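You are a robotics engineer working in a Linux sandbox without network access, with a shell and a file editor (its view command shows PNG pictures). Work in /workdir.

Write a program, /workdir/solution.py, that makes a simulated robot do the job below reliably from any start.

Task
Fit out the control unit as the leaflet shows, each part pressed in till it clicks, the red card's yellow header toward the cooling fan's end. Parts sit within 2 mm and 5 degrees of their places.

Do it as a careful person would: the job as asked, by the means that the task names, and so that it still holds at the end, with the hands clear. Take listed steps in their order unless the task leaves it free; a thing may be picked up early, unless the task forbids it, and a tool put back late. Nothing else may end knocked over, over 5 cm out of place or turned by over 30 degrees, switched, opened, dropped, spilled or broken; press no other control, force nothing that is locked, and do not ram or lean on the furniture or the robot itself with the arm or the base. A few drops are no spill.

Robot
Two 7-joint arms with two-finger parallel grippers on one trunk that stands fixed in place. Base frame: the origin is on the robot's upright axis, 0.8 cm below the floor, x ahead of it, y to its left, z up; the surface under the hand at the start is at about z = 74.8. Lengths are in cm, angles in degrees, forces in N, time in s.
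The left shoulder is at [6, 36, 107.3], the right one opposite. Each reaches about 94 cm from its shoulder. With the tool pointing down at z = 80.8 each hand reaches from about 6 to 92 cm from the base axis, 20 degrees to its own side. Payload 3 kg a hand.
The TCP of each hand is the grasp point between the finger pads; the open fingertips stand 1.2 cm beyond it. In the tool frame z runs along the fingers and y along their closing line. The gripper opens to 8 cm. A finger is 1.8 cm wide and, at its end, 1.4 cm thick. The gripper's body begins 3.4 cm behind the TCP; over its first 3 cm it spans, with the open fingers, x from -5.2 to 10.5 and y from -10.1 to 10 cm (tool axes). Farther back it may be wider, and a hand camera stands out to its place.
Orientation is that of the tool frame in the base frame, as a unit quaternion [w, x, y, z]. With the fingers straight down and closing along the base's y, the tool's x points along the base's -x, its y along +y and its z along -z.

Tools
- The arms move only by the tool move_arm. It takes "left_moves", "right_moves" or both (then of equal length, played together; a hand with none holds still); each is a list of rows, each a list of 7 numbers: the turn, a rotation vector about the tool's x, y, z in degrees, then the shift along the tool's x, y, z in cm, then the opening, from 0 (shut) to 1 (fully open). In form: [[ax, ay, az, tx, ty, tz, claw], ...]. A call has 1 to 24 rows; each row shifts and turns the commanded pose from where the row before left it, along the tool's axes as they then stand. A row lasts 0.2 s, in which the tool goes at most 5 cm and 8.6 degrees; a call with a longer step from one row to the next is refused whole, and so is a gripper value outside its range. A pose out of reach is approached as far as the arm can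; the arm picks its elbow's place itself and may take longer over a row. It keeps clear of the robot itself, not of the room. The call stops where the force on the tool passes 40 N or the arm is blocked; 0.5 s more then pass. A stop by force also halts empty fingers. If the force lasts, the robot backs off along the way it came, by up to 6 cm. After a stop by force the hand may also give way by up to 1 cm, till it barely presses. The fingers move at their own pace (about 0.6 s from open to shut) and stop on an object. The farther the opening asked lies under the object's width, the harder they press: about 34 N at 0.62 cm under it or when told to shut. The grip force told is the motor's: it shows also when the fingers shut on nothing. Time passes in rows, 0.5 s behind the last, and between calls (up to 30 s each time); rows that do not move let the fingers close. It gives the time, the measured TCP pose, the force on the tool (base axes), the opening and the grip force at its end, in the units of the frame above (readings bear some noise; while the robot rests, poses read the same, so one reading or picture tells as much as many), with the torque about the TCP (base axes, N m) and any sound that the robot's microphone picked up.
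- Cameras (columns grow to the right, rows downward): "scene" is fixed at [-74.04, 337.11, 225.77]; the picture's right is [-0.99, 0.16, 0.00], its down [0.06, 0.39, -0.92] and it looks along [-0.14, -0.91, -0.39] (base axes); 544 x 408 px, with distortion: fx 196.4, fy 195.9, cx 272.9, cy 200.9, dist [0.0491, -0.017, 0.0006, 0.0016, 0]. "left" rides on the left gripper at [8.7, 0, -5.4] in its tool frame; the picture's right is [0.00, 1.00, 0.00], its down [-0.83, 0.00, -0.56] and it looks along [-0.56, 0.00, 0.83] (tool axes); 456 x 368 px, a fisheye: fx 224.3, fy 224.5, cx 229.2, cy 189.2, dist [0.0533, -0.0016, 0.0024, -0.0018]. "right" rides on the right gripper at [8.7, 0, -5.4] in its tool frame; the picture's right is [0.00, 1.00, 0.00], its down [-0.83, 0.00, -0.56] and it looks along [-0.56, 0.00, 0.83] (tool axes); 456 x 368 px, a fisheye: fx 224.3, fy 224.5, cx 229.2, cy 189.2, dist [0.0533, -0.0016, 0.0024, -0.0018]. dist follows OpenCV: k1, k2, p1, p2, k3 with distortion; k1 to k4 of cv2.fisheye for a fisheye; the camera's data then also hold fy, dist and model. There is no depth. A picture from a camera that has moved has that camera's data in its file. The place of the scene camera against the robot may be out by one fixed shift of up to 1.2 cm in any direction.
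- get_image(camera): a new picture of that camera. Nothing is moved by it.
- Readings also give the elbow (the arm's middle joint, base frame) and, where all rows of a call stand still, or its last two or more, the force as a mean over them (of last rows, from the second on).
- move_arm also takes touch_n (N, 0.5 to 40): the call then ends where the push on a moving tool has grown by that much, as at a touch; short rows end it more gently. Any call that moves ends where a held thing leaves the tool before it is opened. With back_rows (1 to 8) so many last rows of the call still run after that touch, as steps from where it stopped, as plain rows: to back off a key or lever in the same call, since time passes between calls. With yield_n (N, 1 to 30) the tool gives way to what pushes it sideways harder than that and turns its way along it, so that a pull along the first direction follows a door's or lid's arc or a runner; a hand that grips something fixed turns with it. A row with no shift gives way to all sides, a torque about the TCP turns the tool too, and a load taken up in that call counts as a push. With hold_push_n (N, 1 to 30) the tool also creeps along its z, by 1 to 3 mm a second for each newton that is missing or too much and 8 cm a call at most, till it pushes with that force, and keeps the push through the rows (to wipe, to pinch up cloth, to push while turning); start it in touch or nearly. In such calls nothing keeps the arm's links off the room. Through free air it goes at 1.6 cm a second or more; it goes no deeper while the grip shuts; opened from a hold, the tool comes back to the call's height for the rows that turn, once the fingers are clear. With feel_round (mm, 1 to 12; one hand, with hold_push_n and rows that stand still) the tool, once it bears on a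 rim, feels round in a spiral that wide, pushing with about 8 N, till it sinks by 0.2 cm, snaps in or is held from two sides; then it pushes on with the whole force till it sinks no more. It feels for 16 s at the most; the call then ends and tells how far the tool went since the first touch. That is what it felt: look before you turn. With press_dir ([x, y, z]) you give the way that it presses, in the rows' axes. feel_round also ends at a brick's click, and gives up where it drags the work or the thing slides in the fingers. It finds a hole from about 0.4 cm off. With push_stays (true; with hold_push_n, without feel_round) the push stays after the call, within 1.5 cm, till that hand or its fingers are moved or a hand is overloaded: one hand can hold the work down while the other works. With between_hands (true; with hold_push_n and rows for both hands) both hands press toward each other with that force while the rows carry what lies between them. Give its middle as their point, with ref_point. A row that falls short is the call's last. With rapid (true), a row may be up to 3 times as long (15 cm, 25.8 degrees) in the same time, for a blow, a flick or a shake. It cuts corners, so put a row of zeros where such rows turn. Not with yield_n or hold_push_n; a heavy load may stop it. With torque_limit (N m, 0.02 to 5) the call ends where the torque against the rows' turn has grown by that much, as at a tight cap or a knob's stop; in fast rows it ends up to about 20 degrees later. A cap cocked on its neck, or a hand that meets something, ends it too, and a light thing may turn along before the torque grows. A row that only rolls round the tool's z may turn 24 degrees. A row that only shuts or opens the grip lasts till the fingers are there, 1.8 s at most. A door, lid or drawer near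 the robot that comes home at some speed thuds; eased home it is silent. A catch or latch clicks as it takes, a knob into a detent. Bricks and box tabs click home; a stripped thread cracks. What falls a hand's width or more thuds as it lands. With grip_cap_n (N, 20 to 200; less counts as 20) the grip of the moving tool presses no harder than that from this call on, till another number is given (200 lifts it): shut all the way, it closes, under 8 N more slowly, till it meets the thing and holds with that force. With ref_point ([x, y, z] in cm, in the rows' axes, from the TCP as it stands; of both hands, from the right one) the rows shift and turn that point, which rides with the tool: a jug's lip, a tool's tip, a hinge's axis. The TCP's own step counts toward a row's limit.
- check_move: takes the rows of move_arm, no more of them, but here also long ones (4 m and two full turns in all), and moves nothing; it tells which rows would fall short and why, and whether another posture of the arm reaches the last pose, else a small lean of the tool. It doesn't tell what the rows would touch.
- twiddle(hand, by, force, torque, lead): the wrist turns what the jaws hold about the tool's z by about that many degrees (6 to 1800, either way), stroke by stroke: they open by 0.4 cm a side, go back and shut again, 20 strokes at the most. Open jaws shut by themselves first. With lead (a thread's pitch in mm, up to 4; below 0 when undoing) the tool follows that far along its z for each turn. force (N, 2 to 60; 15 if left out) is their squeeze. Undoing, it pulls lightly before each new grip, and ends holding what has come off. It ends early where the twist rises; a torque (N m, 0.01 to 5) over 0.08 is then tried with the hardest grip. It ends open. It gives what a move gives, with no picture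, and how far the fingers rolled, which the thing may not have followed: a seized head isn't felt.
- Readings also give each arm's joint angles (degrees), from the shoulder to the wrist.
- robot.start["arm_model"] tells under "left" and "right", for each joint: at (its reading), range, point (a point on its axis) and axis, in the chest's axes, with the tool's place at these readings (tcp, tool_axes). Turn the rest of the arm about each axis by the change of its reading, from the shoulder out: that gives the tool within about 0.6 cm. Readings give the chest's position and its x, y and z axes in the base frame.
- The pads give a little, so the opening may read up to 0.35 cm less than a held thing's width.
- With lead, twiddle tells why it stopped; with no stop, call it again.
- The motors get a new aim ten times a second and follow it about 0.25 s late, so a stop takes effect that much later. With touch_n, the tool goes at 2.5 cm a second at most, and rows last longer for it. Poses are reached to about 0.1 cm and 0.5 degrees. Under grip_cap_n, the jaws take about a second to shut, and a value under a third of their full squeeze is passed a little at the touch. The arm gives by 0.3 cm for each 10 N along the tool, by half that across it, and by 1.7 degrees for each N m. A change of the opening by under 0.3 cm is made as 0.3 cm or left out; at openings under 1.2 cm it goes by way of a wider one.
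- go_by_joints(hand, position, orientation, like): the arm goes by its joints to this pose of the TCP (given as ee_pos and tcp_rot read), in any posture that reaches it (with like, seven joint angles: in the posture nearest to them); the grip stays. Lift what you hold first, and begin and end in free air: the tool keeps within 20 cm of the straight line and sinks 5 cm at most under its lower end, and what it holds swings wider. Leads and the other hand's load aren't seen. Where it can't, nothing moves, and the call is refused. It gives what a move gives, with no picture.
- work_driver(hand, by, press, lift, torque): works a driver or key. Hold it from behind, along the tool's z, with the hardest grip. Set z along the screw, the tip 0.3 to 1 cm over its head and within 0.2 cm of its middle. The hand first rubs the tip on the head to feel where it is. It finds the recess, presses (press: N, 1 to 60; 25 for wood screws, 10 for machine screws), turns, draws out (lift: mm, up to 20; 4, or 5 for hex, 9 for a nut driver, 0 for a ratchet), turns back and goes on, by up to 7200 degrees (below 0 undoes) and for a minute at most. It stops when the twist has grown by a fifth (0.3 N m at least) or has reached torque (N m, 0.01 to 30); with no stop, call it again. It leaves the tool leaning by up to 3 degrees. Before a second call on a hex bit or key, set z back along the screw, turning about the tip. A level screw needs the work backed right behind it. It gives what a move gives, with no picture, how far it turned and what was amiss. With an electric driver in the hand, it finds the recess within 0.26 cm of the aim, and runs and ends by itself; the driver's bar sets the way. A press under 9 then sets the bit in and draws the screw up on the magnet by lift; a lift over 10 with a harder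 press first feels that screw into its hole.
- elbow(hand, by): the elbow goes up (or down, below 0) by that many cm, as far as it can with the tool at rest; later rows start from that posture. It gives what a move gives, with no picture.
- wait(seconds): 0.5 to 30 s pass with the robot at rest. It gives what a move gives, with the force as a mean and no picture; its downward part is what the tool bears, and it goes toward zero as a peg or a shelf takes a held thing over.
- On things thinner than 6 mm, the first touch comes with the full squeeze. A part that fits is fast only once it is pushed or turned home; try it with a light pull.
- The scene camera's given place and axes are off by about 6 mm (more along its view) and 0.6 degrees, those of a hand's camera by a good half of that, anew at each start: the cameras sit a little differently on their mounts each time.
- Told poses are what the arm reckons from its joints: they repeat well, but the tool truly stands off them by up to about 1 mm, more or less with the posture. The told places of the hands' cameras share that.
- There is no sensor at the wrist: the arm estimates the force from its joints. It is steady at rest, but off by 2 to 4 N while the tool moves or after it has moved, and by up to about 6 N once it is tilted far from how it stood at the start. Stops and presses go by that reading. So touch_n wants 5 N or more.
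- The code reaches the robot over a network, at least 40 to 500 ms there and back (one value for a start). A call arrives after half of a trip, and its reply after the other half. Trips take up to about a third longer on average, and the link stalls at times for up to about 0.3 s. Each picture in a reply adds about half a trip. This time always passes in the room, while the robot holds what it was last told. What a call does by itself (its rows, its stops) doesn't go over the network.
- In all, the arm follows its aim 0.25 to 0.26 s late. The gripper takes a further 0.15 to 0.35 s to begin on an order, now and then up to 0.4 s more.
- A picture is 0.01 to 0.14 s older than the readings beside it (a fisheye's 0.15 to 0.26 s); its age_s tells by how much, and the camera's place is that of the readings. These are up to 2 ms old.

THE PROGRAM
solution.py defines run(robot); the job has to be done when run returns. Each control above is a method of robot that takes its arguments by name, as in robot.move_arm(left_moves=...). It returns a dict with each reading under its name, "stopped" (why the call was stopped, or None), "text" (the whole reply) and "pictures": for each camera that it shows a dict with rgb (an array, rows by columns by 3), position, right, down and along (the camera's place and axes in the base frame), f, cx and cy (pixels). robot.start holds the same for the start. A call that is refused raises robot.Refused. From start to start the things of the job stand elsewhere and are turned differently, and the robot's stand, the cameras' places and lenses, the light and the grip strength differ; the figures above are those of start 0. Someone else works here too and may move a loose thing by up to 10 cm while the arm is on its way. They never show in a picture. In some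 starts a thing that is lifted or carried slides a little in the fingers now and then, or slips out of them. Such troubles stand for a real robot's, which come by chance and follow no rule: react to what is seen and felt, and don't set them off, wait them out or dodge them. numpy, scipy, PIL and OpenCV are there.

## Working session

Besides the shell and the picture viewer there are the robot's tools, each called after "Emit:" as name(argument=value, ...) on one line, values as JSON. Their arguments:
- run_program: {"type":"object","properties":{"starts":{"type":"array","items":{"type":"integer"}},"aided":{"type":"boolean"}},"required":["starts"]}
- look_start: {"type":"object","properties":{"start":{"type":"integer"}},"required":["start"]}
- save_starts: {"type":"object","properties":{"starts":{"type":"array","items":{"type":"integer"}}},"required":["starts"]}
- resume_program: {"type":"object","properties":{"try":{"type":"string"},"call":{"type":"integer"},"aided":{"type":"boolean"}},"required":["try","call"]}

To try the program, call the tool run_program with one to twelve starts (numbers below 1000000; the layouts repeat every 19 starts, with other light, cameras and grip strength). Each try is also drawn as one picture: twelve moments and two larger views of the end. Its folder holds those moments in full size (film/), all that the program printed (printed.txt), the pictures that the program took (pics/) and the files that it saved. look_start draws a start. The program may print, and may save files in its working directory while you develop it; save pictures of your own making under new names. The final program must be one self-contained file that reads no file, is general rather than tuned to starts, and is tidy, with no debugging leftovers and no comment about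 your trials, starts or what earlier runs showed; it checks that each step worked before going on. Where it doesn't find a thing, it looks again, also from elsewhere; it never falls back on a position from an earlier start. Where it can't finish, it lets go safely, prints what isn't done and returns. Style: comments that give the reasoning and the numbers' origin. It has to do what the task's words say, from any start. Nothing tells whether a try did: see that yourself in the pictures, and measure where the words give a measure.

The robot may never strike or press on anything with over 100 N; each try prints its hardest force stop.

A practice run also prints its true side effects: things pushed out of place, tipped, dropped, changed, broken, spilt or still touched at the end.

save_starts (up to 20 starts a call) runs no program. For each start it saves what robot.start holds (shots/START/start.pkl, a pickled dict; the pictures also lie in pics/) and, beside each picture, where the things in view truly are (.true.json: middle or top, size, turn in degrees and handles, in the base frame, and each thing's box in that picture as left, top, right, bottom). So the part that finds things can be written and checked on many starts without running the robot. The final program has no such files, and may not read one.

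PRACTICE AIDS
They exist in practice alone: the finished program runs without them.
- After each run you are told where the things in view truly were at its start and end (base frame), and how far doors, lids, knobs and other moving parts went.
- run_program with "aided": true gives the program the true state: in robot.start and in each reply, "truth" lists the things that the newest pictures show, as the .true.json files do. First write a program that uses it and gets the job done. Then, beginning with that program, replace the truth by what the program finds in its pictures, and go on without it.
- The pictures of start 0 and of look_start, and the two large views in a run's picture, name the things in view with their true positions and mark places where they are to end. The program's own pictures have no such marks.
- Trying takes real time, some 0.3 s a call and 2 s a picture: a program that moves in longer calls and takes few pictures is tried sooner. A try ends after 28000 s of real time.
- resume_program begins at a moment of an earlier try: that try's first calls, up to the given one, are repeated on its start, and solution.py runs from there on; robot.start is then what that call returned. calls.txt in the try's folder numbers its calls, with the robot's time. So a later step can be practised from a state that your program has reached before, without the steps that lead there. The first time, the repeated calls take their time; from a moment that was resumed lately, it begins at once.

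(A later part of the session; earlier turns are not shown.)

```bash
cd /workdir && cat > dev/lg.sh <<'E'
#!/bin/bash
# lg.sh run [from to] : condensed log
grep -vE "\]    (examine|route|board|touch|press|swing|pick [a-z]+ (0\.[6-9]|1)|load [a-z]+ (0\.[5-9]|1))|HEARD|Looking for it|REFUSED go_by" /workdir/runs/$1/log.txt | awk -v a=${2:-0} -v b=${3:-99999} '{n=substr($1,2)+0} n>=a&&n<=b' | uniq | sed -e 's/STOP stopped.*held thing left.*/SLIP/; s/Looking again: //; s/terminal block/blk/; s/board pillar/pillar/; s/  */ /g; s/\[[0-9]*\] The .* is in\./ok/; s/\[ /[/g' | cut -c1-110 | tr '\n' '|'; echo
E
dev/lg.sh 014_start7; echo; dev/lg.sh 014_start13
```

```text
[63] DROP orange relay [64.6 7.5 84.5]|ok|ok|[145] SLIP|[176] DROP orange relay [63. 3.6 84.5]|[185] locate orange relay [59.8 7.6 77.3] 1.0|[199] located [60.02 7.27 76.59] [0.01 0. 1. ] 0.84|ok|[240] SLIP|[274] DROP encoder module [59.9 -7.9 84.9]|[285] locate encoder module [64.3 -5.7 77.3] 0.99|[299] located [63. -5.92 76.62] [-1. 0.01 -0.04] 0.91|ok|[359] DROP cooling fan [59.2 -16.9 82.9]|[367] locate cooling fan [60. -19.3 74.1] 1.0|[377] located [60.96 -18.61 74.72] [0.01 -0.44 0.9 ] 0.81|[379] pick right 0.55 [0.01 -0.02 -0.01 0.01 -0.48 0.99] 0.5|[386] load right 0.29 0.88 [-0.04 0. 0.41] [-0. -2.2 0. ]|[421] the cooling fan did not click in.|[423] load left 0.47 0.47 [-0.03 -0. -0.02] [-0. 0.4 0. ]|[459] SLIP|[469] locate cooling fan [37.9 -20.2 73.3] 1.0|[481] the left hand fell short.|ok|[526] close_on 0.0 2.6|[527] the fingers missed the yellow fuse.|[566] DROP yellow fuse [60.5 14.3 83.6]|ok|ok|[673] DROP blue fuse [60.3 -1.7 83.7]|[685] locate blue fuse [59.9 -1.2 76.9] 0.9|[699] located [60.84 -1.68 76. ] [0. 1. -0.] 0.84|ok|[750] load left 0.3 0.3 [0.06 -0. 0.07] [0. -0.4 -0. ]|[759] DROP pillar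 [54.6 -6.8 83.5]|[768] locate pillar [52.2 -6.8 75.3] 0.94|[779] located [52.07 -6.84 75.42] [0.79 0.61 -0.01] 0.89|[803] load left 0.4 0.4 [0.04 -0. -0.02] [-0. -2. -0.]|ok|[838] DROP pillar [57.1 -10.8 83.3]|[853] locate pillar [55. -10.8 75.3] 0.91|[867] located [54.96 -10.65 75.43] [-0.71 0.71 0.01] 0.89|[867] no hand can get at the pillar.|[884] no hand can get at the pillar.|[909] load left 0.2 0.2 [-0.02 0. -0.03] [0. 0.1 0. ]|[932] no hand can get at the pillar.|[956] load left 0.45 0.45 [0.05 0. -0.01] [-0. -2. 0.]|[969] load right 0.2 0.2 [-0.01 -0. -0.06] [-0. 0. 0.]|[975] no hand can get at the pillar.|[997] pick left 0.58 [0.07 0.06 0. 0. 0. 0.07] 0.0|[1012] no hand can get at the pillar.|[1060] no hand can get at the pillar.|[1096] no hand can get at the pillar.|[1133] no hand can get at the pillar.|[1160] SLIP|[1161] FAILED pillar|[1167] no hand can get at the pillar.|ok|[1218] no hand can get at the pillar.|[1246] load left 0.39 0.39 [0.03 0.01 0.02] [-0. 0.2 -0. ]|ok|ok|[1299] DROP 3-way blk [44.2 13.2 83.8]|ok|[1340] the pillar shows no top.|[1364] the pillar shows no top.|[1388] the pillar shows no top.|[1413] the pillar shows no top.|[1450] DROP 5-way blk [51.2 3.7 83.5]|ok|[1505] the pillar shows no top.|[1530] the pillar shows no top.|[1554] the pillar shows no top.|[1579] the pillar shows no top.|[1613] SLIP|[1650] DROP 2-way blk [52.1 -4.9 83.3]|ok|[1702] the pillar shows no top.|[1727] the pillar shows no top.|[1751] the pillar shows no top.|[1776] the pillar shows no top.|ok|[1824] Not fitted: pillar|[1824] cpu 383 time 4026.3|

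ok|ok|[126] DROP orange relay [60. 17. 86.1]|[136] locate orange relay [61.2 10.7 78.6] 1.0|[146] located [61.34 10.01 78.27] [-1. 0.03 0.08] 0.89|ok|[211] locate encoder module [54.6 -6.4 74.6] 1.0|[221] located [54.34 -6.39 75.18] [-1. -0. -0.01] 0.8|[232] load left 0.46 0.46 [0.03 0.09 0.06] [-0.3 -1.1 0.4]|[263] SLIP|ok|ok|[346] DROP yellow fuse [52.3 24.4 84.8]|[355] locate yellow fuse [68.3 6. 81. ] 0.3|[365] located [68.32 6. 80.84] [-0.43 -0.07 0.9 ] 0.18|[365] no yellow fuse is in sight.|[402] locate yellow fuse [60.7 15.6 79.8] 0.03|[402] no yellow fuse is in sight.|[437] locate yellow fuse [60.8 13.7 77.4] -0.0|[437] no yellow fuse is in sight.|[475] locate yellow fuse [69.2 -4.7 76.2] -0.0|[475] no yellow fuse is in sight.|[512] locate yellow fuse [60.7 15.6 79.8] 0.05|[512] no yellow fuse is in sight.|[547] locate yellow fuse [59.6 16.9 80.6] -0.01|[547] no yellow fuse is in sight.|[584] locate yellow fuse [70. -5.1 74.6] 0.0|[584] no yellow fuse is in sight.|[620] locate yellow fuse [60.7 15.6 79.8] 0.03|[620] no yellow fuse is in sight.|[655] locate yellow fuse [60.8 13.6 77.4] 0.0|[655] no yellow fuse is in sight.|[655] FAILED yellow fuse|[672] the right hand cannot reach there.|[720] DROP red fuse [45.5 20.6 84.5]|ok|[785] the right hand fell short.|[816] the right hand fell short.|[846] the right hand fell short.|[895] locate blue fuse [30.6 21.1 74.6] 1.0|[906] the right hand fell short.|[941] locate blue fuse [32.4 20.9 75.8] 0.4|[957] located [30.74 21.13 75.05] [-1. 0.01 0.02] 0.92|[966] there is nowhere to put the blue fuse.|[966] FAILED blue fuse|[966] At the end: there is nowhere to put the blue fuse.|[977] DROP blue fuse [56.2 16.2 85. ]|[985] locate blue fuse [57.6 4.5 77. ] 1.0|[995] located [57.55 4.76 77.38] [-0. 0.02 1. ] 0.86|ok|ok|[1081]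 load right 0.35 0.35 [-0.04 0.01 -0.11] [0. -1. -0.]|[1093] DROP pillar [49. 18.5 84.6]|[1104] locate pillar [31.4 -1.5 76.6] 0.93|[1115] located [31.46 -0.59 78.49] [-0.82 -0.56 0.16] 0.09|[1115] no pillar is in sight.|ok|[1187] locate pillar [35.5 -19.8 77.8] 0.99|[1197] located [35.61 -19.88 78.14] [-0.11 0.36 0.92] 0.09|[1197] no pillar is in sight.|[1232] locate pillar [58.9 28.4 76.6] 0.56|[1242] located [55.87 25.66 77.1 ] [-0.02 0.2 0.98] 0.2|[1242] no pillar is in sight.|[1278] locate pillar [47.2 13.7 77.8] 0.59|[1293] located [46.89 14.51 77.14] [-0.99 0.14 0.06] 0.83|[1316] load right 0.35 0.35 [-0.02 0. -0.07] [0. -1. -0.]|[1328] DROP pillar [58.2 -1.2 84.6]|[1350] load left 0.3 0.3 [-0.01 0. -0.01] [-0. 0.1 0. ]|ok|[1379] SLIP|ok|[1436] DROP 3-way blk [43.7 26.8 85. ]|[1451] pick right 0.24 [0.03 0. 0. 0. -3.09 -0. ] 0.0|[1451] the 3-way blk is no longer where it was.|ok|[1521] DROP 5-way blk [50.6 15.6 84.8]|[1533] locate 5-way blk [48.6 20. 78.2] 0.97|[1545] located [48.34 20.78 77.3 ] [0. -0.01 1. ] 0.43|[1547] pick left 0.21 [-0.03 -0.01 0. 0.01 -0.02 1.36] 1.0|[1547] the 5-way blk is no longer where it was.|[1582] load right 0.43 0.43 [-0.05 0. -0.15] [-0. 0.1 -0. ]|ok|[1613] DROP 2-way blk [42.8 11.1 84.6]|[1635] load left 0.32 0.32 [-0.05 0.01 -0.07] [0. -0.4 -0. ]|ok|[1677] DROP 4-way blk [49.1 1.7 84.8]|[1686] locate 4-way blk [48.7 2.5 79.4] 0.82|[1697] located [49.04 1.7 78.4 ] [-0.02 -0.02 1. ] 0.4|[1697] no 4-way blk is in sight.|[1734] locate 4-way blk [49.5 1.3 79.8] 0.8|[1746] located [49.05 1.77 78.39] [0.03 0.04 1. ] 0.44|ok|[1779] Not fitted: yellow fuse, blue fuse|[1779] cpu 271 time 3712.8|
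```

```bash
cd /workdir && cat runs/014_*/log.txt | grep swing | wc -l; cat runs/014_*/log.txt | grep "swing" | sed 's/\. */ /g; s/  */ /g' | shuf -n 22 --random-source=solution.py
```

```text
99
[294] swing left False True [-150 73 126 156 -51 88 10 ] [-22 -42 -12 161 -9 61 -27 ] [0 1 0 3]
[1028] swing left False True [-150 73 125 156 -51 88 10 ] [-22 -42 -12 161 -9 61 -27 ] [0 3 0 5]
[338] swing left False True [-149 74 124 156 -53 89 11 ] [-22 -42 -12 161 -9 61 -27 ] [0 3 0 2]
[1667] swing right False True [ 96 -55 -81 166 28 9 -106 ] [ 14 -12 7 159 89 55 -141 ] [0 2 0 3]
[621] swing right False False [ -50 -48 97 130 109 61 -104 ] [ 28 13 32 128 82 16 -110 ] [0 2 0 3]
[177] swing left False True [-148 77 124 156 -54 91 12 ] [-22 -42 -12 161 -9 61 -27 ] [0 2 0 4]
[921] swing left False True [-150 73 126 156 -51 88 10 ] [-22 -42 -12 161 -9 61 -27 ] [0 1 0 2]
[457] swing right False True [ 11 -56 -42 159 -36 72 -4 ] [-22 -42 -12 161 -9 61 -27 ] [0 4 0 5]
[753] swing left False True [ 95 57 -134 157 39 75 -68 ] [-22 -42 -12 161 -9 61 -27 ] [0 4 0 4]
[427] swing right False True [-150 74 125 156 -52 88 11 ] [-22 -42 -12 161 -9 61 -27 ] [0 2 0 2]
[74] swing left False True [-73 -51 108 113 76 51 -61 ] [ 24 21 20 119 -3 22 -16 ] [0 1 0 1]
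[478] swing left False False [ 65 -1 -9 150 -37 25 46 ] [ 50 30 14 119 -31 14 30 ] [21 7 23 1]
[1516] swing left False True [-152 72 126 156 -50 86 10 ] [-22 -42 -12 161 -9 61 -27 ] [0 1 0 3]
[1480] swing right False True [-150 73 125 156 -51 88 10 ] [-22 -42 -12 161 -9 61 -27 ] [0 1 0 3]
[251] swing left False True [-83 -37 145 111 21 23 22 ] [ 48 32 14 110 -39 27 63 ] [0 1 0 2]
[343] swing right False True [139 -31 -96 142 38 9 -93 ] [ 19 5 22 136 79 32 -118 ] [0 1 0 3]
[281] swing right False True [-151 73 126 156 -51 87 10 ] [-22 -42 -12 161 -9 61 -27 ] [0 1 0 3]
[269] swing left False True [ -5 -46 -28 159 -22 65 -15 ] [-22 -42 -12 161 -9 61 -27 ] [0 4 0 6]
[196] swing right False True [ 108 50 -144 159 28 68 -59 ] [-22 -42 -12 161 -9 61 -27 ] [0 2 0 5]
[739] swing right False True [-151 73 126 156 -51 87 10 ] [-22 -42 -12 161 -9 61 -27 ] [0 1 0 2]
[483] swing right False True [-91 -66 80 107 58 107 -22 ] [ 9 6 9 113 4 77 17 ] [0 1 0 3]
[1646] swing left False True [-151 73 126 156 -51 88 10 ] [-22 -42 -12 161 -9 61 -27 ] [0 0 1]
```

```bash
cd /workdir && ls && wc -l src/* && cat dev/build.sh
```

```text
dev
pics
runs
shots
solution.py
src
src_ctx3
start0
view
   163 src/10_geometry.py
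   123 src/20_kit.py
   213 src/30_arm.py
   112 src/40_view.py
   139 src/45_edges.py
    87 src/50_bench.py
   133 src/55_things.py
    53 src/57_marks.py
   101 src/60_scene.py
   115 src/70_travel.py
   137 src/75_look.py
    79 src/77_fallen.py
   244 src/80_plan.py
   172 src/85_handle.py
   175 src/90_job.py
  2046 total
#!/bin/bash
cd /workdir
if [ "$1" = final ]; then cat src/*.py | grep -v '# DEV' | sed -e :a -e '/^\n*$/{$d;N;ba' -e '}' > solution.py
elif [ "$1" = drop ]; then (cat src/*.py; echo "DROP=$2"; cat dev/drop.py dev/rec.py) > solution.py
else cat src/*.py dev/rec.py > solution.py; fi
python3 -m pyflakes solution.py 2>/dev/null; python3 -c "import ast;ast.parse(open('/workdir/solution.py').read())"; wc -l solution.py
```

```bash
cd /workdir && cat src/10_geometry.py src/20_kit.py
```

```text
"""Fit out the control unit as its leaflet shows.

The hand cameras find the board and are calibrated on it. Then each part, in
the leaflet's order, is looked at from close by, picked up, turned upright by
passing it from hand to hand (the hand is too bulky to tip by 90 degrees next
to the bench), lined up with its socket by sight and pressed in till it clicks.

Lengths are in cm, angles in degrees, forces in N; poses are 4 x 4 matrices.
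"""
import itertools
from copy import copy
from dataclasses import dataclass, replace
from functools import cached_property, partial

import cv2
import numpy as np
from scipy.ndimage import gaussian_filter, gaussian_filter1d, map_coordinates
from scipy.optimize import least_squares
from scipy.sparse.csgraph import dijkstra
from scipy.spatial.transform import Rotation


class Trouble(Exception):
    """A step did not work out; the caller may look again and repeat it."""


class Slip(Trouble):
    """A part fell out of the fingers at this point."""

    def __init__(self, kind, point):
        super().__init__(f"the {kind.name} slipped out of the fingers")
        self.kind, self.point = kind, point


# ------------------------------------------------------------------ geometry

RANDOM = np.random.default_rng(0)
X, Y, Z = np.eye(3)
CORNERS = np.array(list(itertools.product((-1.0, 1.0), repeat=3)))


def unit(v):
    v = np.asarray(v, float)
    return v / (np.linalg.norm(v, axis=-1, keepdims=True) + 1e-12)


def shift(*offset):
    T = np.eye(4)
    T[:3, 3] = np.ravel(offset)
    return T


def turn(rotation_vector):
    T = np.eye(4)
    T[:3, :3] = Rotation.from_rotvec(rotation_vector, degrees=True).as_matrix()
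    return T


def frame(x, z, origin=(0, 0, 0)):
    """The pose with this z axis whose x axis lies as near to x as it can."""
    T = shift(origin)
    T[:3, 2] = unit(z)
    T[:3, 1] = unit(np.cross(z, x))
    T[:3, 0] = np.cross(T[:3, 1], T[:3, 2])
    return T


def nudge(step):
    """The pose for a shift (first three numbers) and a rotation vector."""
    return shift(step[:3]) @ turn(step[3:])


def raised(T, by):
    return shift(0, 0, by) @ T


def inverse(T):
    return np.linalg.inv(T)


def place(T, points):
    return np.asarray(points, float) @ T[:3, :3].T + T[:3, 3]


def difference(A, B):
    """Shift and rotation vector that lead from pose A to pose B, in A's axes."""
    D = inverse(A) @ B
    return np.r_[D[:3, 3], Rotation.from_matrix(D[:3, :3]).as_rotvec(degrees=True)]


def distance(A, B):
    """How far apart two poses are, in cm and in degrees."""
    return np.linalg.norm(difference(A, B).reshape(2, 3), axis=1)


class Boxes:
    """A set of oriented boxes: poses (..., n, 4, 4) and half sizes (n, 3)."""

    def __init__(self, poses=(), halves=()):
        self.halves = np.asarray(halves, float).reshape(-1, 3)
        self.poses = np.asarray(poses, float) if len(self.halves) else np.zeros((0, 4, 4))

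    @classmethod
    def spanning(cls, ranges):
        """Boxes from rows of (x0, x1, y0, y1, z0, z1)."""
        r = np.asarray(ranges, float).reshape(-1, 3, 2)
        return cls([shift(c) for c in r.mean(2)], abs(r[..., 1] - r[..., 0]) / 2)

    def __getitem__(self, which):
        return Boxes(self.poses[which], self.halves[which])

    def __add__(self, other):
        return Boxes(np.concatenate([self.poses, other.poses], -3), np.vstack([self.halves, other.halves]))

    def at(self, T):
        """The boxes carried to a pose, or to each of a stack of poses."""
        return Boxes(np.asarray(T)[..., None, :, :] @ self.poses, self.halves)

    def grown(self, by):
        return Boxes(self.poses, self.halves + np.asarray(by, float).reshape(-1, 1))

    def lowest(self):
        return (self.poses[..., 2, 3] - (abs(self.poses[..., 2, :3]) * self.halves).sum(-1)).min(-1)

    def contain(self, points):
        local = (points - self.poses[:, None, :3, 3]) @ self.poses[:, :3, :3]
        return (abs(local) < self.halves[:, None]).all(2).any(0)

    def hide(self, eye, points):
        """Which of the points lie behind or in a box, as seen from the eye."""
        R, centres = self.poses[:, :3, :3], self.poses[:, :3, 3]
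        start = np.einsum("bi,bij->bj", eye - centres, R)[:, None]
        way = (points - eye) @ R
        way[abs(way) < 1e-9] = 1e-9
        a, b = (-self.halves[:, None] - start) / way, (self.halves[:, None] - start) / way
        enter, leave = np.minimum(a, b).max(2), np.maximum(a, b).min(2)
        return ((enter < leave) & (enter < 1) & (leave > 0)).any(0)

    def gap(self, other, enough=3.0):
        """The least distance to the other boxes for each pose of the stack (negative: overlap).

        The separating axis test gives a lower bound, which errs on the safe side.
        """
        A = self.poses.reshape(-1, len(self.halves), 4, 4)
        out = np.full(len(A), float(enough))
        # Pairs that are far apart even with a ball round our box need no closer test.
        local = np.einsum("nabi,bij->nabj", A[:, :, None, :3, 3] - other.poses[:, :3, 3], other.poses[:, :3, :3])
        apart = np.linalg.norm(np.maximum(abs(local) - other.halves, 0), axis=-1)
        n, a, b = np.nonzero(apart - np.linalg.norm(self.halves, axis=1)[:, None] < enough)
        R = other.poses[b, :3, :3].transpose(0, 2, 1) @ A[n, a, :3, :3]
        t, M, hb, ha = local[n, a, b], abs(R), other.halves[b], self.halves[a]
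        faces_b = abs(t) - hb - np.einsum("nij,nj->ni", M, ha)
        faces_a = abs(np.einsum("ni,nij->nj", t, R)) - ha - np.einsum("ni,nij->nj", hb, M)
        i, k = [1, 2, 0], [2, 0, 1]
        edges = (abs(t[:, k, None] * R[:, i] - t[:, i, None] * R[:, k])
                 - hb[:, i, None] * M[:, k] - hb[:, k, None] * M[:, i]
                 - ha[:, None, i] * M[:, :, k] - ha[:, None, k] * M[:, :, i])
        sine = np.sqrt(np.maximum(1 - R * R, 1e-12))
        edges = np.where(sine > 0.05, edges / sine, -np.inf).reshape(-1, 9)
        np.minimum.at(out, n, np.hstack([faces_a, faces_b, edges]).max(1))
        return out.reshape(self.poses.shape[:-3])


# ------------------------------------------------------------------- the kit
# The figures are the kit's proportions, measured in close hand camera pictures
# and given for a chassis 30 cm long. The whole kit shares one scale, which is
# measured on the board at each run.
# Board frame: origin in the middle of the circuit board's top, x toward the
# fan's end, y toward the relays. Part frame: origin in the middle of the body,
# axes as the board's when the part is fitted.

BOARD_HEIGHT = 1.6  # the circuit board's top over the bench
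# Colours that the pictures do not tell apart for certain.
FAMILY = {"orange": "warm", "red": "warm", "yellow": "warm", "brass": "warm", "socket": "black", "header": "green"}


@dataclass(frozen=True)
class Solid:
    """An upright block or cylinder of one colour."""
    colour: str
    middle: tuple
    size: tuple
    round: bool = False
    bevel: float = 0.0  # the radius of its edges

    @property
    def family(self):
        return FAMILY.get(self.colour, self.colour)

    def vertices(self, scale):
        unit_shape = CORNERS
        if self.round:
            unit_shape = np.array([(np.cos(a), np.sin(a), z) for a in np.arange(20) * np.pi / 10 for z in (-1, 1)])
        return scale * (unit_shape * self.size / 2 + self.middle)


def boxes_of(solids, scale):
    return Boxes([shift(scale * np.array(s.middle)) for s in solids], [scale / 2 * np.array(s.size) for s in solids])


@dataclass(frozen=True)
class Kind:
    name: str
    colour: str
    size: tuple
    turns: int = 2       # in so many ways round its z axis does it fit
    extras: tuple = ()   # further solids on the body
    hold: float = 1.15   # how far the fingertips may reach down from its top and still clear the socket
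    ways: int = 0        # wire entries of a terminal block

    @property
    def solids(self):
        return (Solid(self.colour, (0, 0, 0), self.size, self.turns > 4, 0.12),) + self.extras

    @property
    def outlined(self):
        """The solids whose outlines stand out from what lies behind them."""
        return self.solids[1:2] if self is CARD else self.solids[:1] if self is FAN else self.solids


RELAY, FUSE = (2.1, 2.8, 3.6), (1.2, 2.6, 2.6)
ORANGE_RELAY = Kind("orange relay", "orange", RELAY)
BLUE_RELAY = Kind("blue relay", "blue", RELAY)
ENCODER = Kind("encoder module", "white", (1.5, 4.2, 4.0))
FAN = Kind("cooling fan", "black", (4.0, 4.0, 1.6), 4, (Solid("white", (0, 0, 0.8), (1.25, 1.25, 0.02), True),), 0.85)
YELLOW_FUSE = Kind("yellow fuse", "yellow", FUSE)
RED_FUSE = Kind("red fuse", "red", FUSE)
BLUE_FUSE = Kind("blue fuse", "blue", FUSE)
PILLAR = Kind("board pillar", "white", (1.2, 1.2, 2.4), 12, (Solid("white", (0, 0, 1.53), (0.45, 0.45, 0.66), True),))
# The card's "body" is its shield can, by which it is held.
CARD = Kind("logic card", "white", (2.8, 2.8, 1.2), 1,
            (Solid("red", (0, 0, -0.73), (11.0, 5.2, 0.26)), Solid("yellow", (3.0, 0, -0.15), (0.9, 4.0, 0.9))), 0.95)
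BLOCKS = {n: Kind(f"{n}-way terminal block", "green", (0.762 * n + 0.2, 1.5, 2.4), ways=n) for n in (2, 3, 4, 5)}
KINDS = (ORANGE_RELAY, BLUE_RELAY, ENCODER, FAN, YELLOW_FUSE, RED_FUSE, BLUE_FUSE, PILLAR, CARD, *BLOCKS.values())


@dataclass(frozen=True)
class Seat:
    kind: Kind
    x: float
    y: float
    floor: float  # height of the body's underside when the part is home
    entry: float  # how much higher it stands when it bears on the rim, stud or pins


STUDS = tuple(Solid("brass", (x, y, 0.35), (0.5, 0.5, 0.7)) for y in (1.5, -1.9) for x in (1, 10))
# Steps 2 to 8 of the leaflet (step 1 is the bare board). The print beside each
# socket agrees: 24 V is orange, 220 V blue; 20 A is yellow, 10 A red, 15 A blue.
STEPS = (
    (Seat(ORANGE_RELAY, -12, 6.2, 0.2, 0.8), Seat(BLUE_RELAY, -7.5, 6.2, 0.2, 0.8), Seat(ORANGE_RELAY, -3, 6.2, 0.2, 0.8)),
    (Seat(ENCODER, 2, 6.2, 0.2, 0.8),),
    (Seat(FAN, 10, 6.0, 2.0, 0.5),),
    (Seat(YELLOW_FUSE, -12.5, 0, 0.2, 0.8), Seat(RED_FUSE, -9, 0, 0.2, 0.8), Seat(BLUE_FUSE, -5.5, 0, 0.2, 0.8)),
    tuple(Seat(PILLAR, *stud.middle[:2], 0.0, 0.7) for stud in STUDS),
    (Seat(CARD, 5.5, -0.2, 2.66, 0.7),),
    tuple(Seat(BLOCKS[n], x, -6.8, 0.2, 0.8) for n, x in ((3, -11), (5, -4), (2, 3), (4, 10))),
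)
SEATS = sum(STEPS, ())


def socket_of(seat):
    """A socket is its part's outline plus a wall and some play on each side; the fan's is the heat sink."""
    wall, height = (0.37, 2.43) if seat.kind is FAN else (0.375, 0.99) if seat.kind.ways else (0.325, 0.93)
    size = (seat.kind.size[0] + 2 * wall, seat.kind.size[1] + 2 * wall, height)
    return Solid("header" if seat.kind.ways else "socket", (seat.x, seat.y, height / 2), size)


SOCKETS = tuple(socket_of(seat) for seat in SEATS if seat.kind not in (PILLAR, CARD))
CAPACITORS = tuple(Solid("white", (5.5, y, 0.6), (0.9, 0.9, 1.2), True) for y in (4.6, 7.2))
CHASSIS = Solid("circuit board", (0, 0, -BOARD_HEIGHT / 2), (30, 19, BOARD_HEIGHT))
CHASSIS_RIM = tuple(Solid("white", (side * x, side * y, -BOARD_HEIGHT / 2), (*size, BOARD_HEIGHT))
                    for side in (-1, 1) for x, y, size in ((14.75, 0, (0.5, 19)), (0, 9.25, (30, 0.5))))
CIRCUIT_BOARD = Solid("circuit board", (0, 0, -0.04), (29, 18, 0))
# What shows clearly of the board: the black sockets whole, of the green ones the bright rim, and its own edge.
LANDMARKS = (CIRCUIT_BOARD, *(s if s.colour == "socket" else Solid(s.colour, (*s.middle[:2], s.size[2]), (*s.size[:2], 0))
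                              for s in SOCKETS))


def seated_pose(seat, scale):
    return shift(scale * np.array([seat.x, seat.y, seat.floor + seat.kind.size[2] / 2]))


def symmetries(kind):
    return [turn(Z * 360 * i / kind.turns) for i in range(kind.turns)]
```

```bash
cd /workdir && cat src/30_arm.py src/70_travel.py
```

```text
# ------------------------------------------------------------------ the arms

FINGERTIP = 1.2    # beyond the TCP
PAD = 0.9          # half a finger's width
CAMERA = frame(Y, (-0.5627, 0, 0.8266), (8.7, 0, -5.4))  # in the tool frame, as the robot's data sheet gives it
TOOL_DOWN = frame(-X, -Z)
PARKED = (32, 54, 104)  # where an idle hand waits: high up and off to its own side
# Elbow up and wrist unbent: the middle of the arms' room to move.
RELAXED = np.array([0, 0, 0, 120, 0, 60, -45.0])


def hand_boxes(opening):
    """The hand in its tool frame: the data sheet's extents, split up as the other hand's camera shows them."""
    half = opening / 2
    fingers = [(-w, w, side * (half + inner), side * (half + outer), z0, z1) for side in (-1, 1)
               for w, inner, outer, z0, z1 in ((PAD, 0, 1.4, -0.5, FINGERTIP), (1.0, 0.7, 2.0, -1.4, -0.5),
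                                               (1.1, 1.1, 2.7, -3.4, -1.4))]
    return Boxes.spanning(fingers + [
        (-2.3, 2.3, -10.1, 10.1, -5.5, -3.4), (-3.2, 3.2, -10.1, 10.1, -11, -5.5),  # body
        (-5.3, -2.5, -2.2, 2.2, -9, -4.2), (3.0, 11.0, -1.6, 1.6, -9.5, -4.6),      # box on its back, camera
        (-5.5, 5.5, -5.5, 5.5, -28, -11)])                                          # wrist


def padded_hand(opening):
    """The hand with a margin: small at the fingers, which have to come close to things."""
    return hand_boxes(opening).grown([0.04] * 6 + [0.35] * 5)


class Kinematics:
    """One arm's forward and inverse kinematics, for stacks of postures."""

    def __init__(self, start, side):
        model = start["arm_model"][side]
        chest = frame(start["chest axes"][0], start["chest axes"][2], start["chest position"])
        self.zero = np.array(model["at"], float)
        self.low, self.high = np.array(model["range"], float).T
        self.points = place(chest, model["point"])
        self.axes = unit(model["axis"]) @ chest[:3, :3].T
        self.tool = chest @ frame(model["tool_axes"][0], model["tool_axes"][2], model["tcp"])
        self.cross = np.array([np.cross(np.eye(3), axis) for axis in self.axes])

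    def forward(self, joints):
        """Tool poses, and a point on and the direction of each joint's axis."""
        angles = np.radians(np.atleast_2d(joints) - self.zero)[..., None, None]
        T = np.tile(np.eye(4), (len(angles), 1, 1))
        points, axes = [], []
        for j, K in enumerate(self.cross):
            points.append(T[:, :3, :3] @ self.points[j] + T[:, :3, 3])
            axes.append(T[:, :3, :3] @ self.axes[j])
            T[:, :3, :3] = T[:, :3, :3] @ (np.eye(3) + np.sin(angles[:, j]) * K + (1 - np.cos(angles[:, j])) * K @ K)
            T[:, :3, 3] = points[-1] - T[:, :3, :3] @ self.points[j]
        return T @ self.tool, np.stack(points, 1), np.stack(axes, 1)

    def follow(self, poses, joints, relax=False, rounds=30):
        """Damped least squares from these postures to the poses; gives postures and whether they get there."""
        joints = np.array(np.broadcast_to(joints, (len(poses), 7)), float)
        lever = 30.0  # cm that weigh as much as a radian
        for i in range(rounds):
            T, points, axes = self.forward(joints)
            error = np.hstack([(poses[:, :3, 3] - T[:, :3, 3]) / lever,
                               Rotation.from_matrix(poses[:, :3, :3] @ T[:, :3, :3].transpose(0, 2, 1)).as_rotvec()])
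            J = np.concatenate([np.cross(axes, T[:, None, :3, 3] - points) / lever, axes], 2)
            drift = np.zeros_like(joints)
            if relax and i < rounds - 12:
                drift = np.radians(0.15 * (RELAXED - joints) * [1, 1, 1, 1, 1, 1, 0]
                                   + 0.6 * (np.clip(joints, self.low + 25, self.high - 25) - joints))
            missing = error - np.einsum("nji,nj->ni", J, drift)
            step = drift + (J @ np.linalg.solve(J.transpose(0, 2, 1) @ J + 1e-3 * np.eye(6), missing[..., None]))[..., 0]
            step /= np.maximum(1, 2 * abs(step).max(1, keepdims=True))
            joints = np.clip(joints + np.degrees(step), self.low + 2, self.high - 2)
        return joints, np.linalg.norm(error, axis=1) * lever < 0.05

    def strain(self, joints):
        """A cost for postures near a joint's stop, a stretched elbow or an elbow swung far aside."""
        room = np.minimum(joints - self.low, self.high - joints)
        return (np.maximum(1 - room / 20, 0).sum(-1) * 2 + np.maximum(1 - (joints[..., 3] - 35) / 25, 0) * 2
                + np.maximum(abs(joints[..., 2]) - 40, 0) / 20)

    def solve(self, poses):
        """The easiest posture for each pose and its strain, which is infinite where there is none."""
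        seeds = RELAXED + np.outer((-110, 0, 110), np.eye(7)[6])
        joints, reached = self.follow(np.repeat(poses, 3, 0), np.tile(seeds, (len(poses), 1)), True, 45)
        # The elbow is straight at about 27 degrees; the arm needs a few degrees of room at every joint.
        reached &= (joints[:, 3] > 38) & (np.minimum(joints - self.low, self.high - joints).min(1) > 5)
        strain = np.where(reached, self.strain(joints), np.inf).reshape(-1, 3)
        best = strain.argmin(1)
        return joints.reshape(-1, 3, 7)[np.arange(len(poses)), best], strain.min(1)


class Arm:
    """One arm with its gripper and camera. All calls to the robot go through here."""

    def __init__(self, link, side):
        self.link, self.side = link, side
        self.sign = 1 if side == "left" else -1
        self.kinematics = Kinematics(link.robot.start, side)
        self.shoulder = self.kinematics.points[0]
        self.claw = 1.0
        self.aim = self.pose           # the commanded pose, from which rows count
        self.told_mount = inverse(self.pose) @ told_pose(link.robot.start["pictures"][side])
        self.mount = np.zeros(6)       # the camera's true place against its told one
        self.palette = None
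        self.load = None               # the Thing in the fingers, its pose in the tool frame

    def reading(self, name):
        return self.link.reply[f"{self.side}_{name}"]

    @property
    def pose(self):
        w, x, y, z = self.reading("tcp_rot")
        T = shift(self.reading("ee_pos"))
        T[:3, :3] = Rotation.from_quat([x, y, z, w]).as_matrix()
        return T

    @property
    def joints(self):
        return np.array(self.reading("joint angles"), float)

    @property
    def opening(self):
        return self.reading("opening")

    def boxes(self):
        """The hand with what it holds, in the tool frame."""
        hand = padded_hand(max(self.opening, 8 * self.claw))
        return hand + self.load.boxes.at(self.load.pose) if self.load else hand

    def rows(self, start, goal, step=4.8, count=1):
        """Rows for a straight move; a row may go 5 cm and 8.6 degrees."""
        way = difference(start, goal)
        count = int(max(count, np.ceil(np.linalg.norm(way[:3]) / step), np.ceil(np.linalg.norm(way[3:]) / 8.3)))
        return [[float(v) for v in (*way[3:] / count, *way[:3] @ turn(way[3:] * i / count)[:3, :3] / count, self.claw)]
                for i in range(count)]

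    def check_load(self):
        if self.load and "left the tool" in (self.link.reply["stopped"] or ""):
            self.link.call("wait", seconds=1.0)  # for the fingers to shut, and the part to come to rest
        if self.load and self.opening < 0.3:
            lost, self.load = self.load, None
            raise Slip(lost.kind, place(self.pose, lost.pose[:3, 3]))

    def arrive(self, goal):
        """Note the new commanded pose, which after a stop lies where the tool got to; tells whether that is the goal."""
        off, stopped = distance(goal, self.pose), self.link.reply["stopped"]
        self.aim = goal if not stopped and (off < (0.3, 1.2)).all() else self.pose
        self.check_load()
        return not stopped and (off < (0.5, 2.5)).all()

    def trace(self, poses, step=4.8, **options):
        """Move in straight lines through these poses; tells whether the tool got to the last."""
        rows = [row for a, b in zip([self.aim, *poses], poses) for row in self.rows(a, b, step)]
        for i in range(0, len(rows), 24):
            if self.link.call("move_arm", **{self.side + "_moves": rows[i:i + 24]}, **options)["stopped"]:
                break
        return self.arrive(poses[-1])

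    def move(self, goal, step=4.8, **options):
        return self.trace([goal], step, **options)

    def stay(self, rows=1, **options):
        """Rows that stand still: for the fingers to move or the tool to press."""
        self.link.call("move_arm", **{self.side + "_moves": [[0.0] * 6 + [self.claw]] * rows}, **options)
        self.arrive(self.pose if options else self.aim)

    def grip(self, opening):
        claw = float(np.clip(opening / 8, 0, 1))
        if claw != self.claw:
            self.claw = claw
            self.stay()

    def swing(self, goal, joints):
        """Go by the joints to this pose and posture; tells whether the tool got there."""
        x, y, z, w = Rotation.from_matrix(goal[:3, :3]).as_quat().tolist()
        try:
            self.link.call("go_by_joints", hand=self.side, position=goal[:3, 3].tolist(), orientation=[w, x, y, z],
                           like=joints.tolist())
        except self.link.robot.Refused:
            return False
        return self.arrive(goal)

    def look(self):
        return View(self.link.robot.get_image(camera=self.side)["pictures"][self.side], self)


class Link:
    """Keeps the robot's latest readings and counts the clicks it has heard."""

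    def __init__(self, robot):
        self.robot, self.reply, self.clicks = robot, robot.start, 0

    def call(self, control, **arguments):
        self.reply = getattr(self.robot, control)(**arguments)
        sound = str(self.reply.get("heard") or "")
        self.clicks += "snap" in sound or "click" in sound
        return self.reply


def move_together(goals):
    """Move both arms at once in straight lines; goals maps each arm to its pose."""
    count = max(len(arm.rows(arm.aim, goal)) for arm, goal in goals.items())
    rows = {arm.side + "_moves": arm.rows(arm.aim, goal, count=count) for arm, goal in goals.items()}
    link = next(iter(goals)).link
    for i in range(0, count, 24):
        if link.call("move_arm", **{name: r[i:i + 24] for name, r in rows.items()})["stopped"]:
            break
    return all([arm.arrive(goal) for arm, goal in goals.items()])


def tool_for_camera(eye, tilt, heading):
    """The tool pose that puts the camera at the eye, looking so far off the vertical toward this heading."""
    return shift(eye) @ turn(Z * heading) @ turn(-Y * tilt) @ frame(Y, -Z) @ inverse(CAMERA)


# ------------------------------------------------------- moving about the bench

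# The fitted unit is 6.3 cm high at the most. Anything may have been moved since it was last seen, so hands
# and loads travel higher than that. They go lower only straight down, right after a look, feeling for a touch.
CEILING = 7.5
REACH = 74  # from a shoulder in the ground plan, for a hand that points down just over the ceiling
ROOM = 2.0  # the arm lags behind its aim and cuts corners, so it needs this much round it on its way


class Body:
    """Both arms, moved about the scene without touching it or each other."""

    def __init__(self, robot, scene):
        self.link, self.scene = Link(robot), scene
        self.arms = Arm(self.link, "left"), Arm(self.link, "right")

    def other(self, arm):
        return self.arms[arm is self.arms[0]]

    def clearance(self, boxes, poses, obstacles):
        """The room that these boxes have at each of the poses; just over the ceiling it is ROOM."""
        boxes = boxes.at(poses)
        return np.minimum(boxes.gap(obstacles), boxes.lowest() - self.scene.height - CEILING + ROOM)

    def hover(self, boxes, poses):
        """The poses raised straight up till the boxes are over the ceiling."""
        poses = np.array(poses)
        poses[..., 2, 3] += np.maximum(self.scene.height + CEILING + 0.3 - boxes.at(poses).lowest(), 0)
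        return poses

    def rise(self, arm):
        goal = self.hover(arm.boxes(), arm.aim)
        for _ in range(3):  # the first move after a press falls short by as much as the arm gave under it
            if goal[2, 3] < arm.aim[2, 3] + 0.8 or arm.move(goal, step=2.5):
                return
        raise Trouble(f"the {arm.side} hand was stopped on its way up")

    def tracks(self, arm, goal):
        """Ground plans for the way to a goal: with a load first the one over the open bench, then the straight one."""
        ends = np.array([goal[:2, 3], arm.aim[:2, 3]])
        if not arm.load:
            return [ends[::-1]]
        places = np.vstack([ends, WAYPOINTS[np.linalg.norm(WAYPOINTS - arm.shoulder[:2], axis=1) < REACH]])
        following, path = self.scene.safest_ways(places)[1], [1]
        while path[-1]:
            path.append(max(following[path[-1]], 0))
        return [places[path], ends[::-1]]

    def way(self, arm, track, goal, joints):
        """Poses along a track that turn as the joints would turn the tool, and whether the arm reaches them all.

        Turning the short way round could run the wrist into its stop.
        """
        def postures(count):
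            return np.linspace(arm.joints, joints, count)

        rough = arm.kinematics.forward(postures(13))[0]
        angle = 12 * max(distance(a, b)[1] for a, b in zip(rough, rough[1:]))
        run = np.r_[0, np.cumsum(np.linalg.norm(np.diff(track, axis=0), axis=1))]
        count = 2 + int(max(angle / 8, np.hypot(run[-1], goal[2, 3] - arm.aim[2, 3]) / 4.6))
        poses = arm.kinematics.forward(postures(count))[0]
        poses[:, :2, 3] = np.transpose([np.interp(np.linspace(0, run[-1], count), run, line) for line in track.T])
        poses[:, 2, 3] = np.linspace(arm.aim[2, 3], goal[2, 3], count)
        poses[0], poses[-1] = arm.aim, goal
        return poses, arm.kinematics.follow(poses, postures(count))[1].all()

    def travel(self, arm, goal, meeting=False, opening=None):
        """Go to a pose in free air, as low as is safe. Unless they are to meet, the other hand makes room."""
        (joints,), (strain,) = arm.kinematics.solve(goal[None])
        if np.isinf(strain):
            raise Trouble(f"the {arm.side} hand cannot reach there")
        self.rise(arm)
        for track in self.tracks(arm, goal):
            poses, reached = self.way(arm, track, goal, joints)
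            if reached:
                break
        other = self.other(arm)
        if not meeting and min(arm.sign * (track[1:, 1] - other.aim[1, 3])) < 38 and abs(other.aim[1, 3]) < PARKED[1] - 1:
            self.park(other)
        if opening:
            arm.claw = min(opening / 8, 1.0)
        obstacles = self.scene.obstacles() + other.boxes().grown(1.0).at(other.aim)
        boxes = arm.boxes()
        room = min(ROOM, self.clearance(boxes, np.array([arm.aim, goal]), obstacles).min()) - 0.3
        for level in self.scene.height + np.array([0, 12, 15, 19, 25, 32]):
            poses[:, 2, 3] = np.maximum(poses[:, 2, 3], level)
            if self.clearance(boxes, poses, obstacles).min() >= room:
                break
        else:
            raise Trouble(f"the {arm.side} hand finds no free way")
        if not arm.trace([*poses, goal]) and self.link.reply["stopped"]:
            raise Trouble(f"the {arm.side} hand was stopped on its way")
        # The arm picks its elbow's place itself; now and then that has to be put right, in which it may sink by 5 cm.
        cramped = arm.kinematics.strain(arm.joints) > strain + (4 if arm.load else 1.5)
        if cramped or (distance(arm.pose, goal) > (0.4, 2)).any():
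            print("   swing", arm.side, bool(arm.load), reached, np.round(arm.joints), np.round(joints), np.round(distance(arm.pose, goal), 1))  # DEV
            arm.move(raised(arm.aim, 5))
            arm.swing(raised(goal, 5), joints)
            arm.move(goal)
        if (distance(arm.pose, goal) > (0.6, 3)).any():
            raise Trouble(f"the {arm.side} hand fell short")

    def park(self, arm):
        self.travel(arm, shift(PARKED[0], arm.sign * PARKED[1], PARKED[2]) @ TOOL_DOWN, meeting=True)

    def effort(self, arm, poses, boxes=padded_hand(8)):
        """What it takes to go to each pose: infinite where there is no room or it is out of reach."""
        cost = np.full(len(poses), np.inf)
        free = self.clearance(boxes, poses, self.scene.obstacles()) >= ROOM
        if free.any():
            joints, strain = arm.kinematics.solve(poses[free])
            cost[free] = strain + abs(joints - arm.joints).max(1) / 60
        return cost
```

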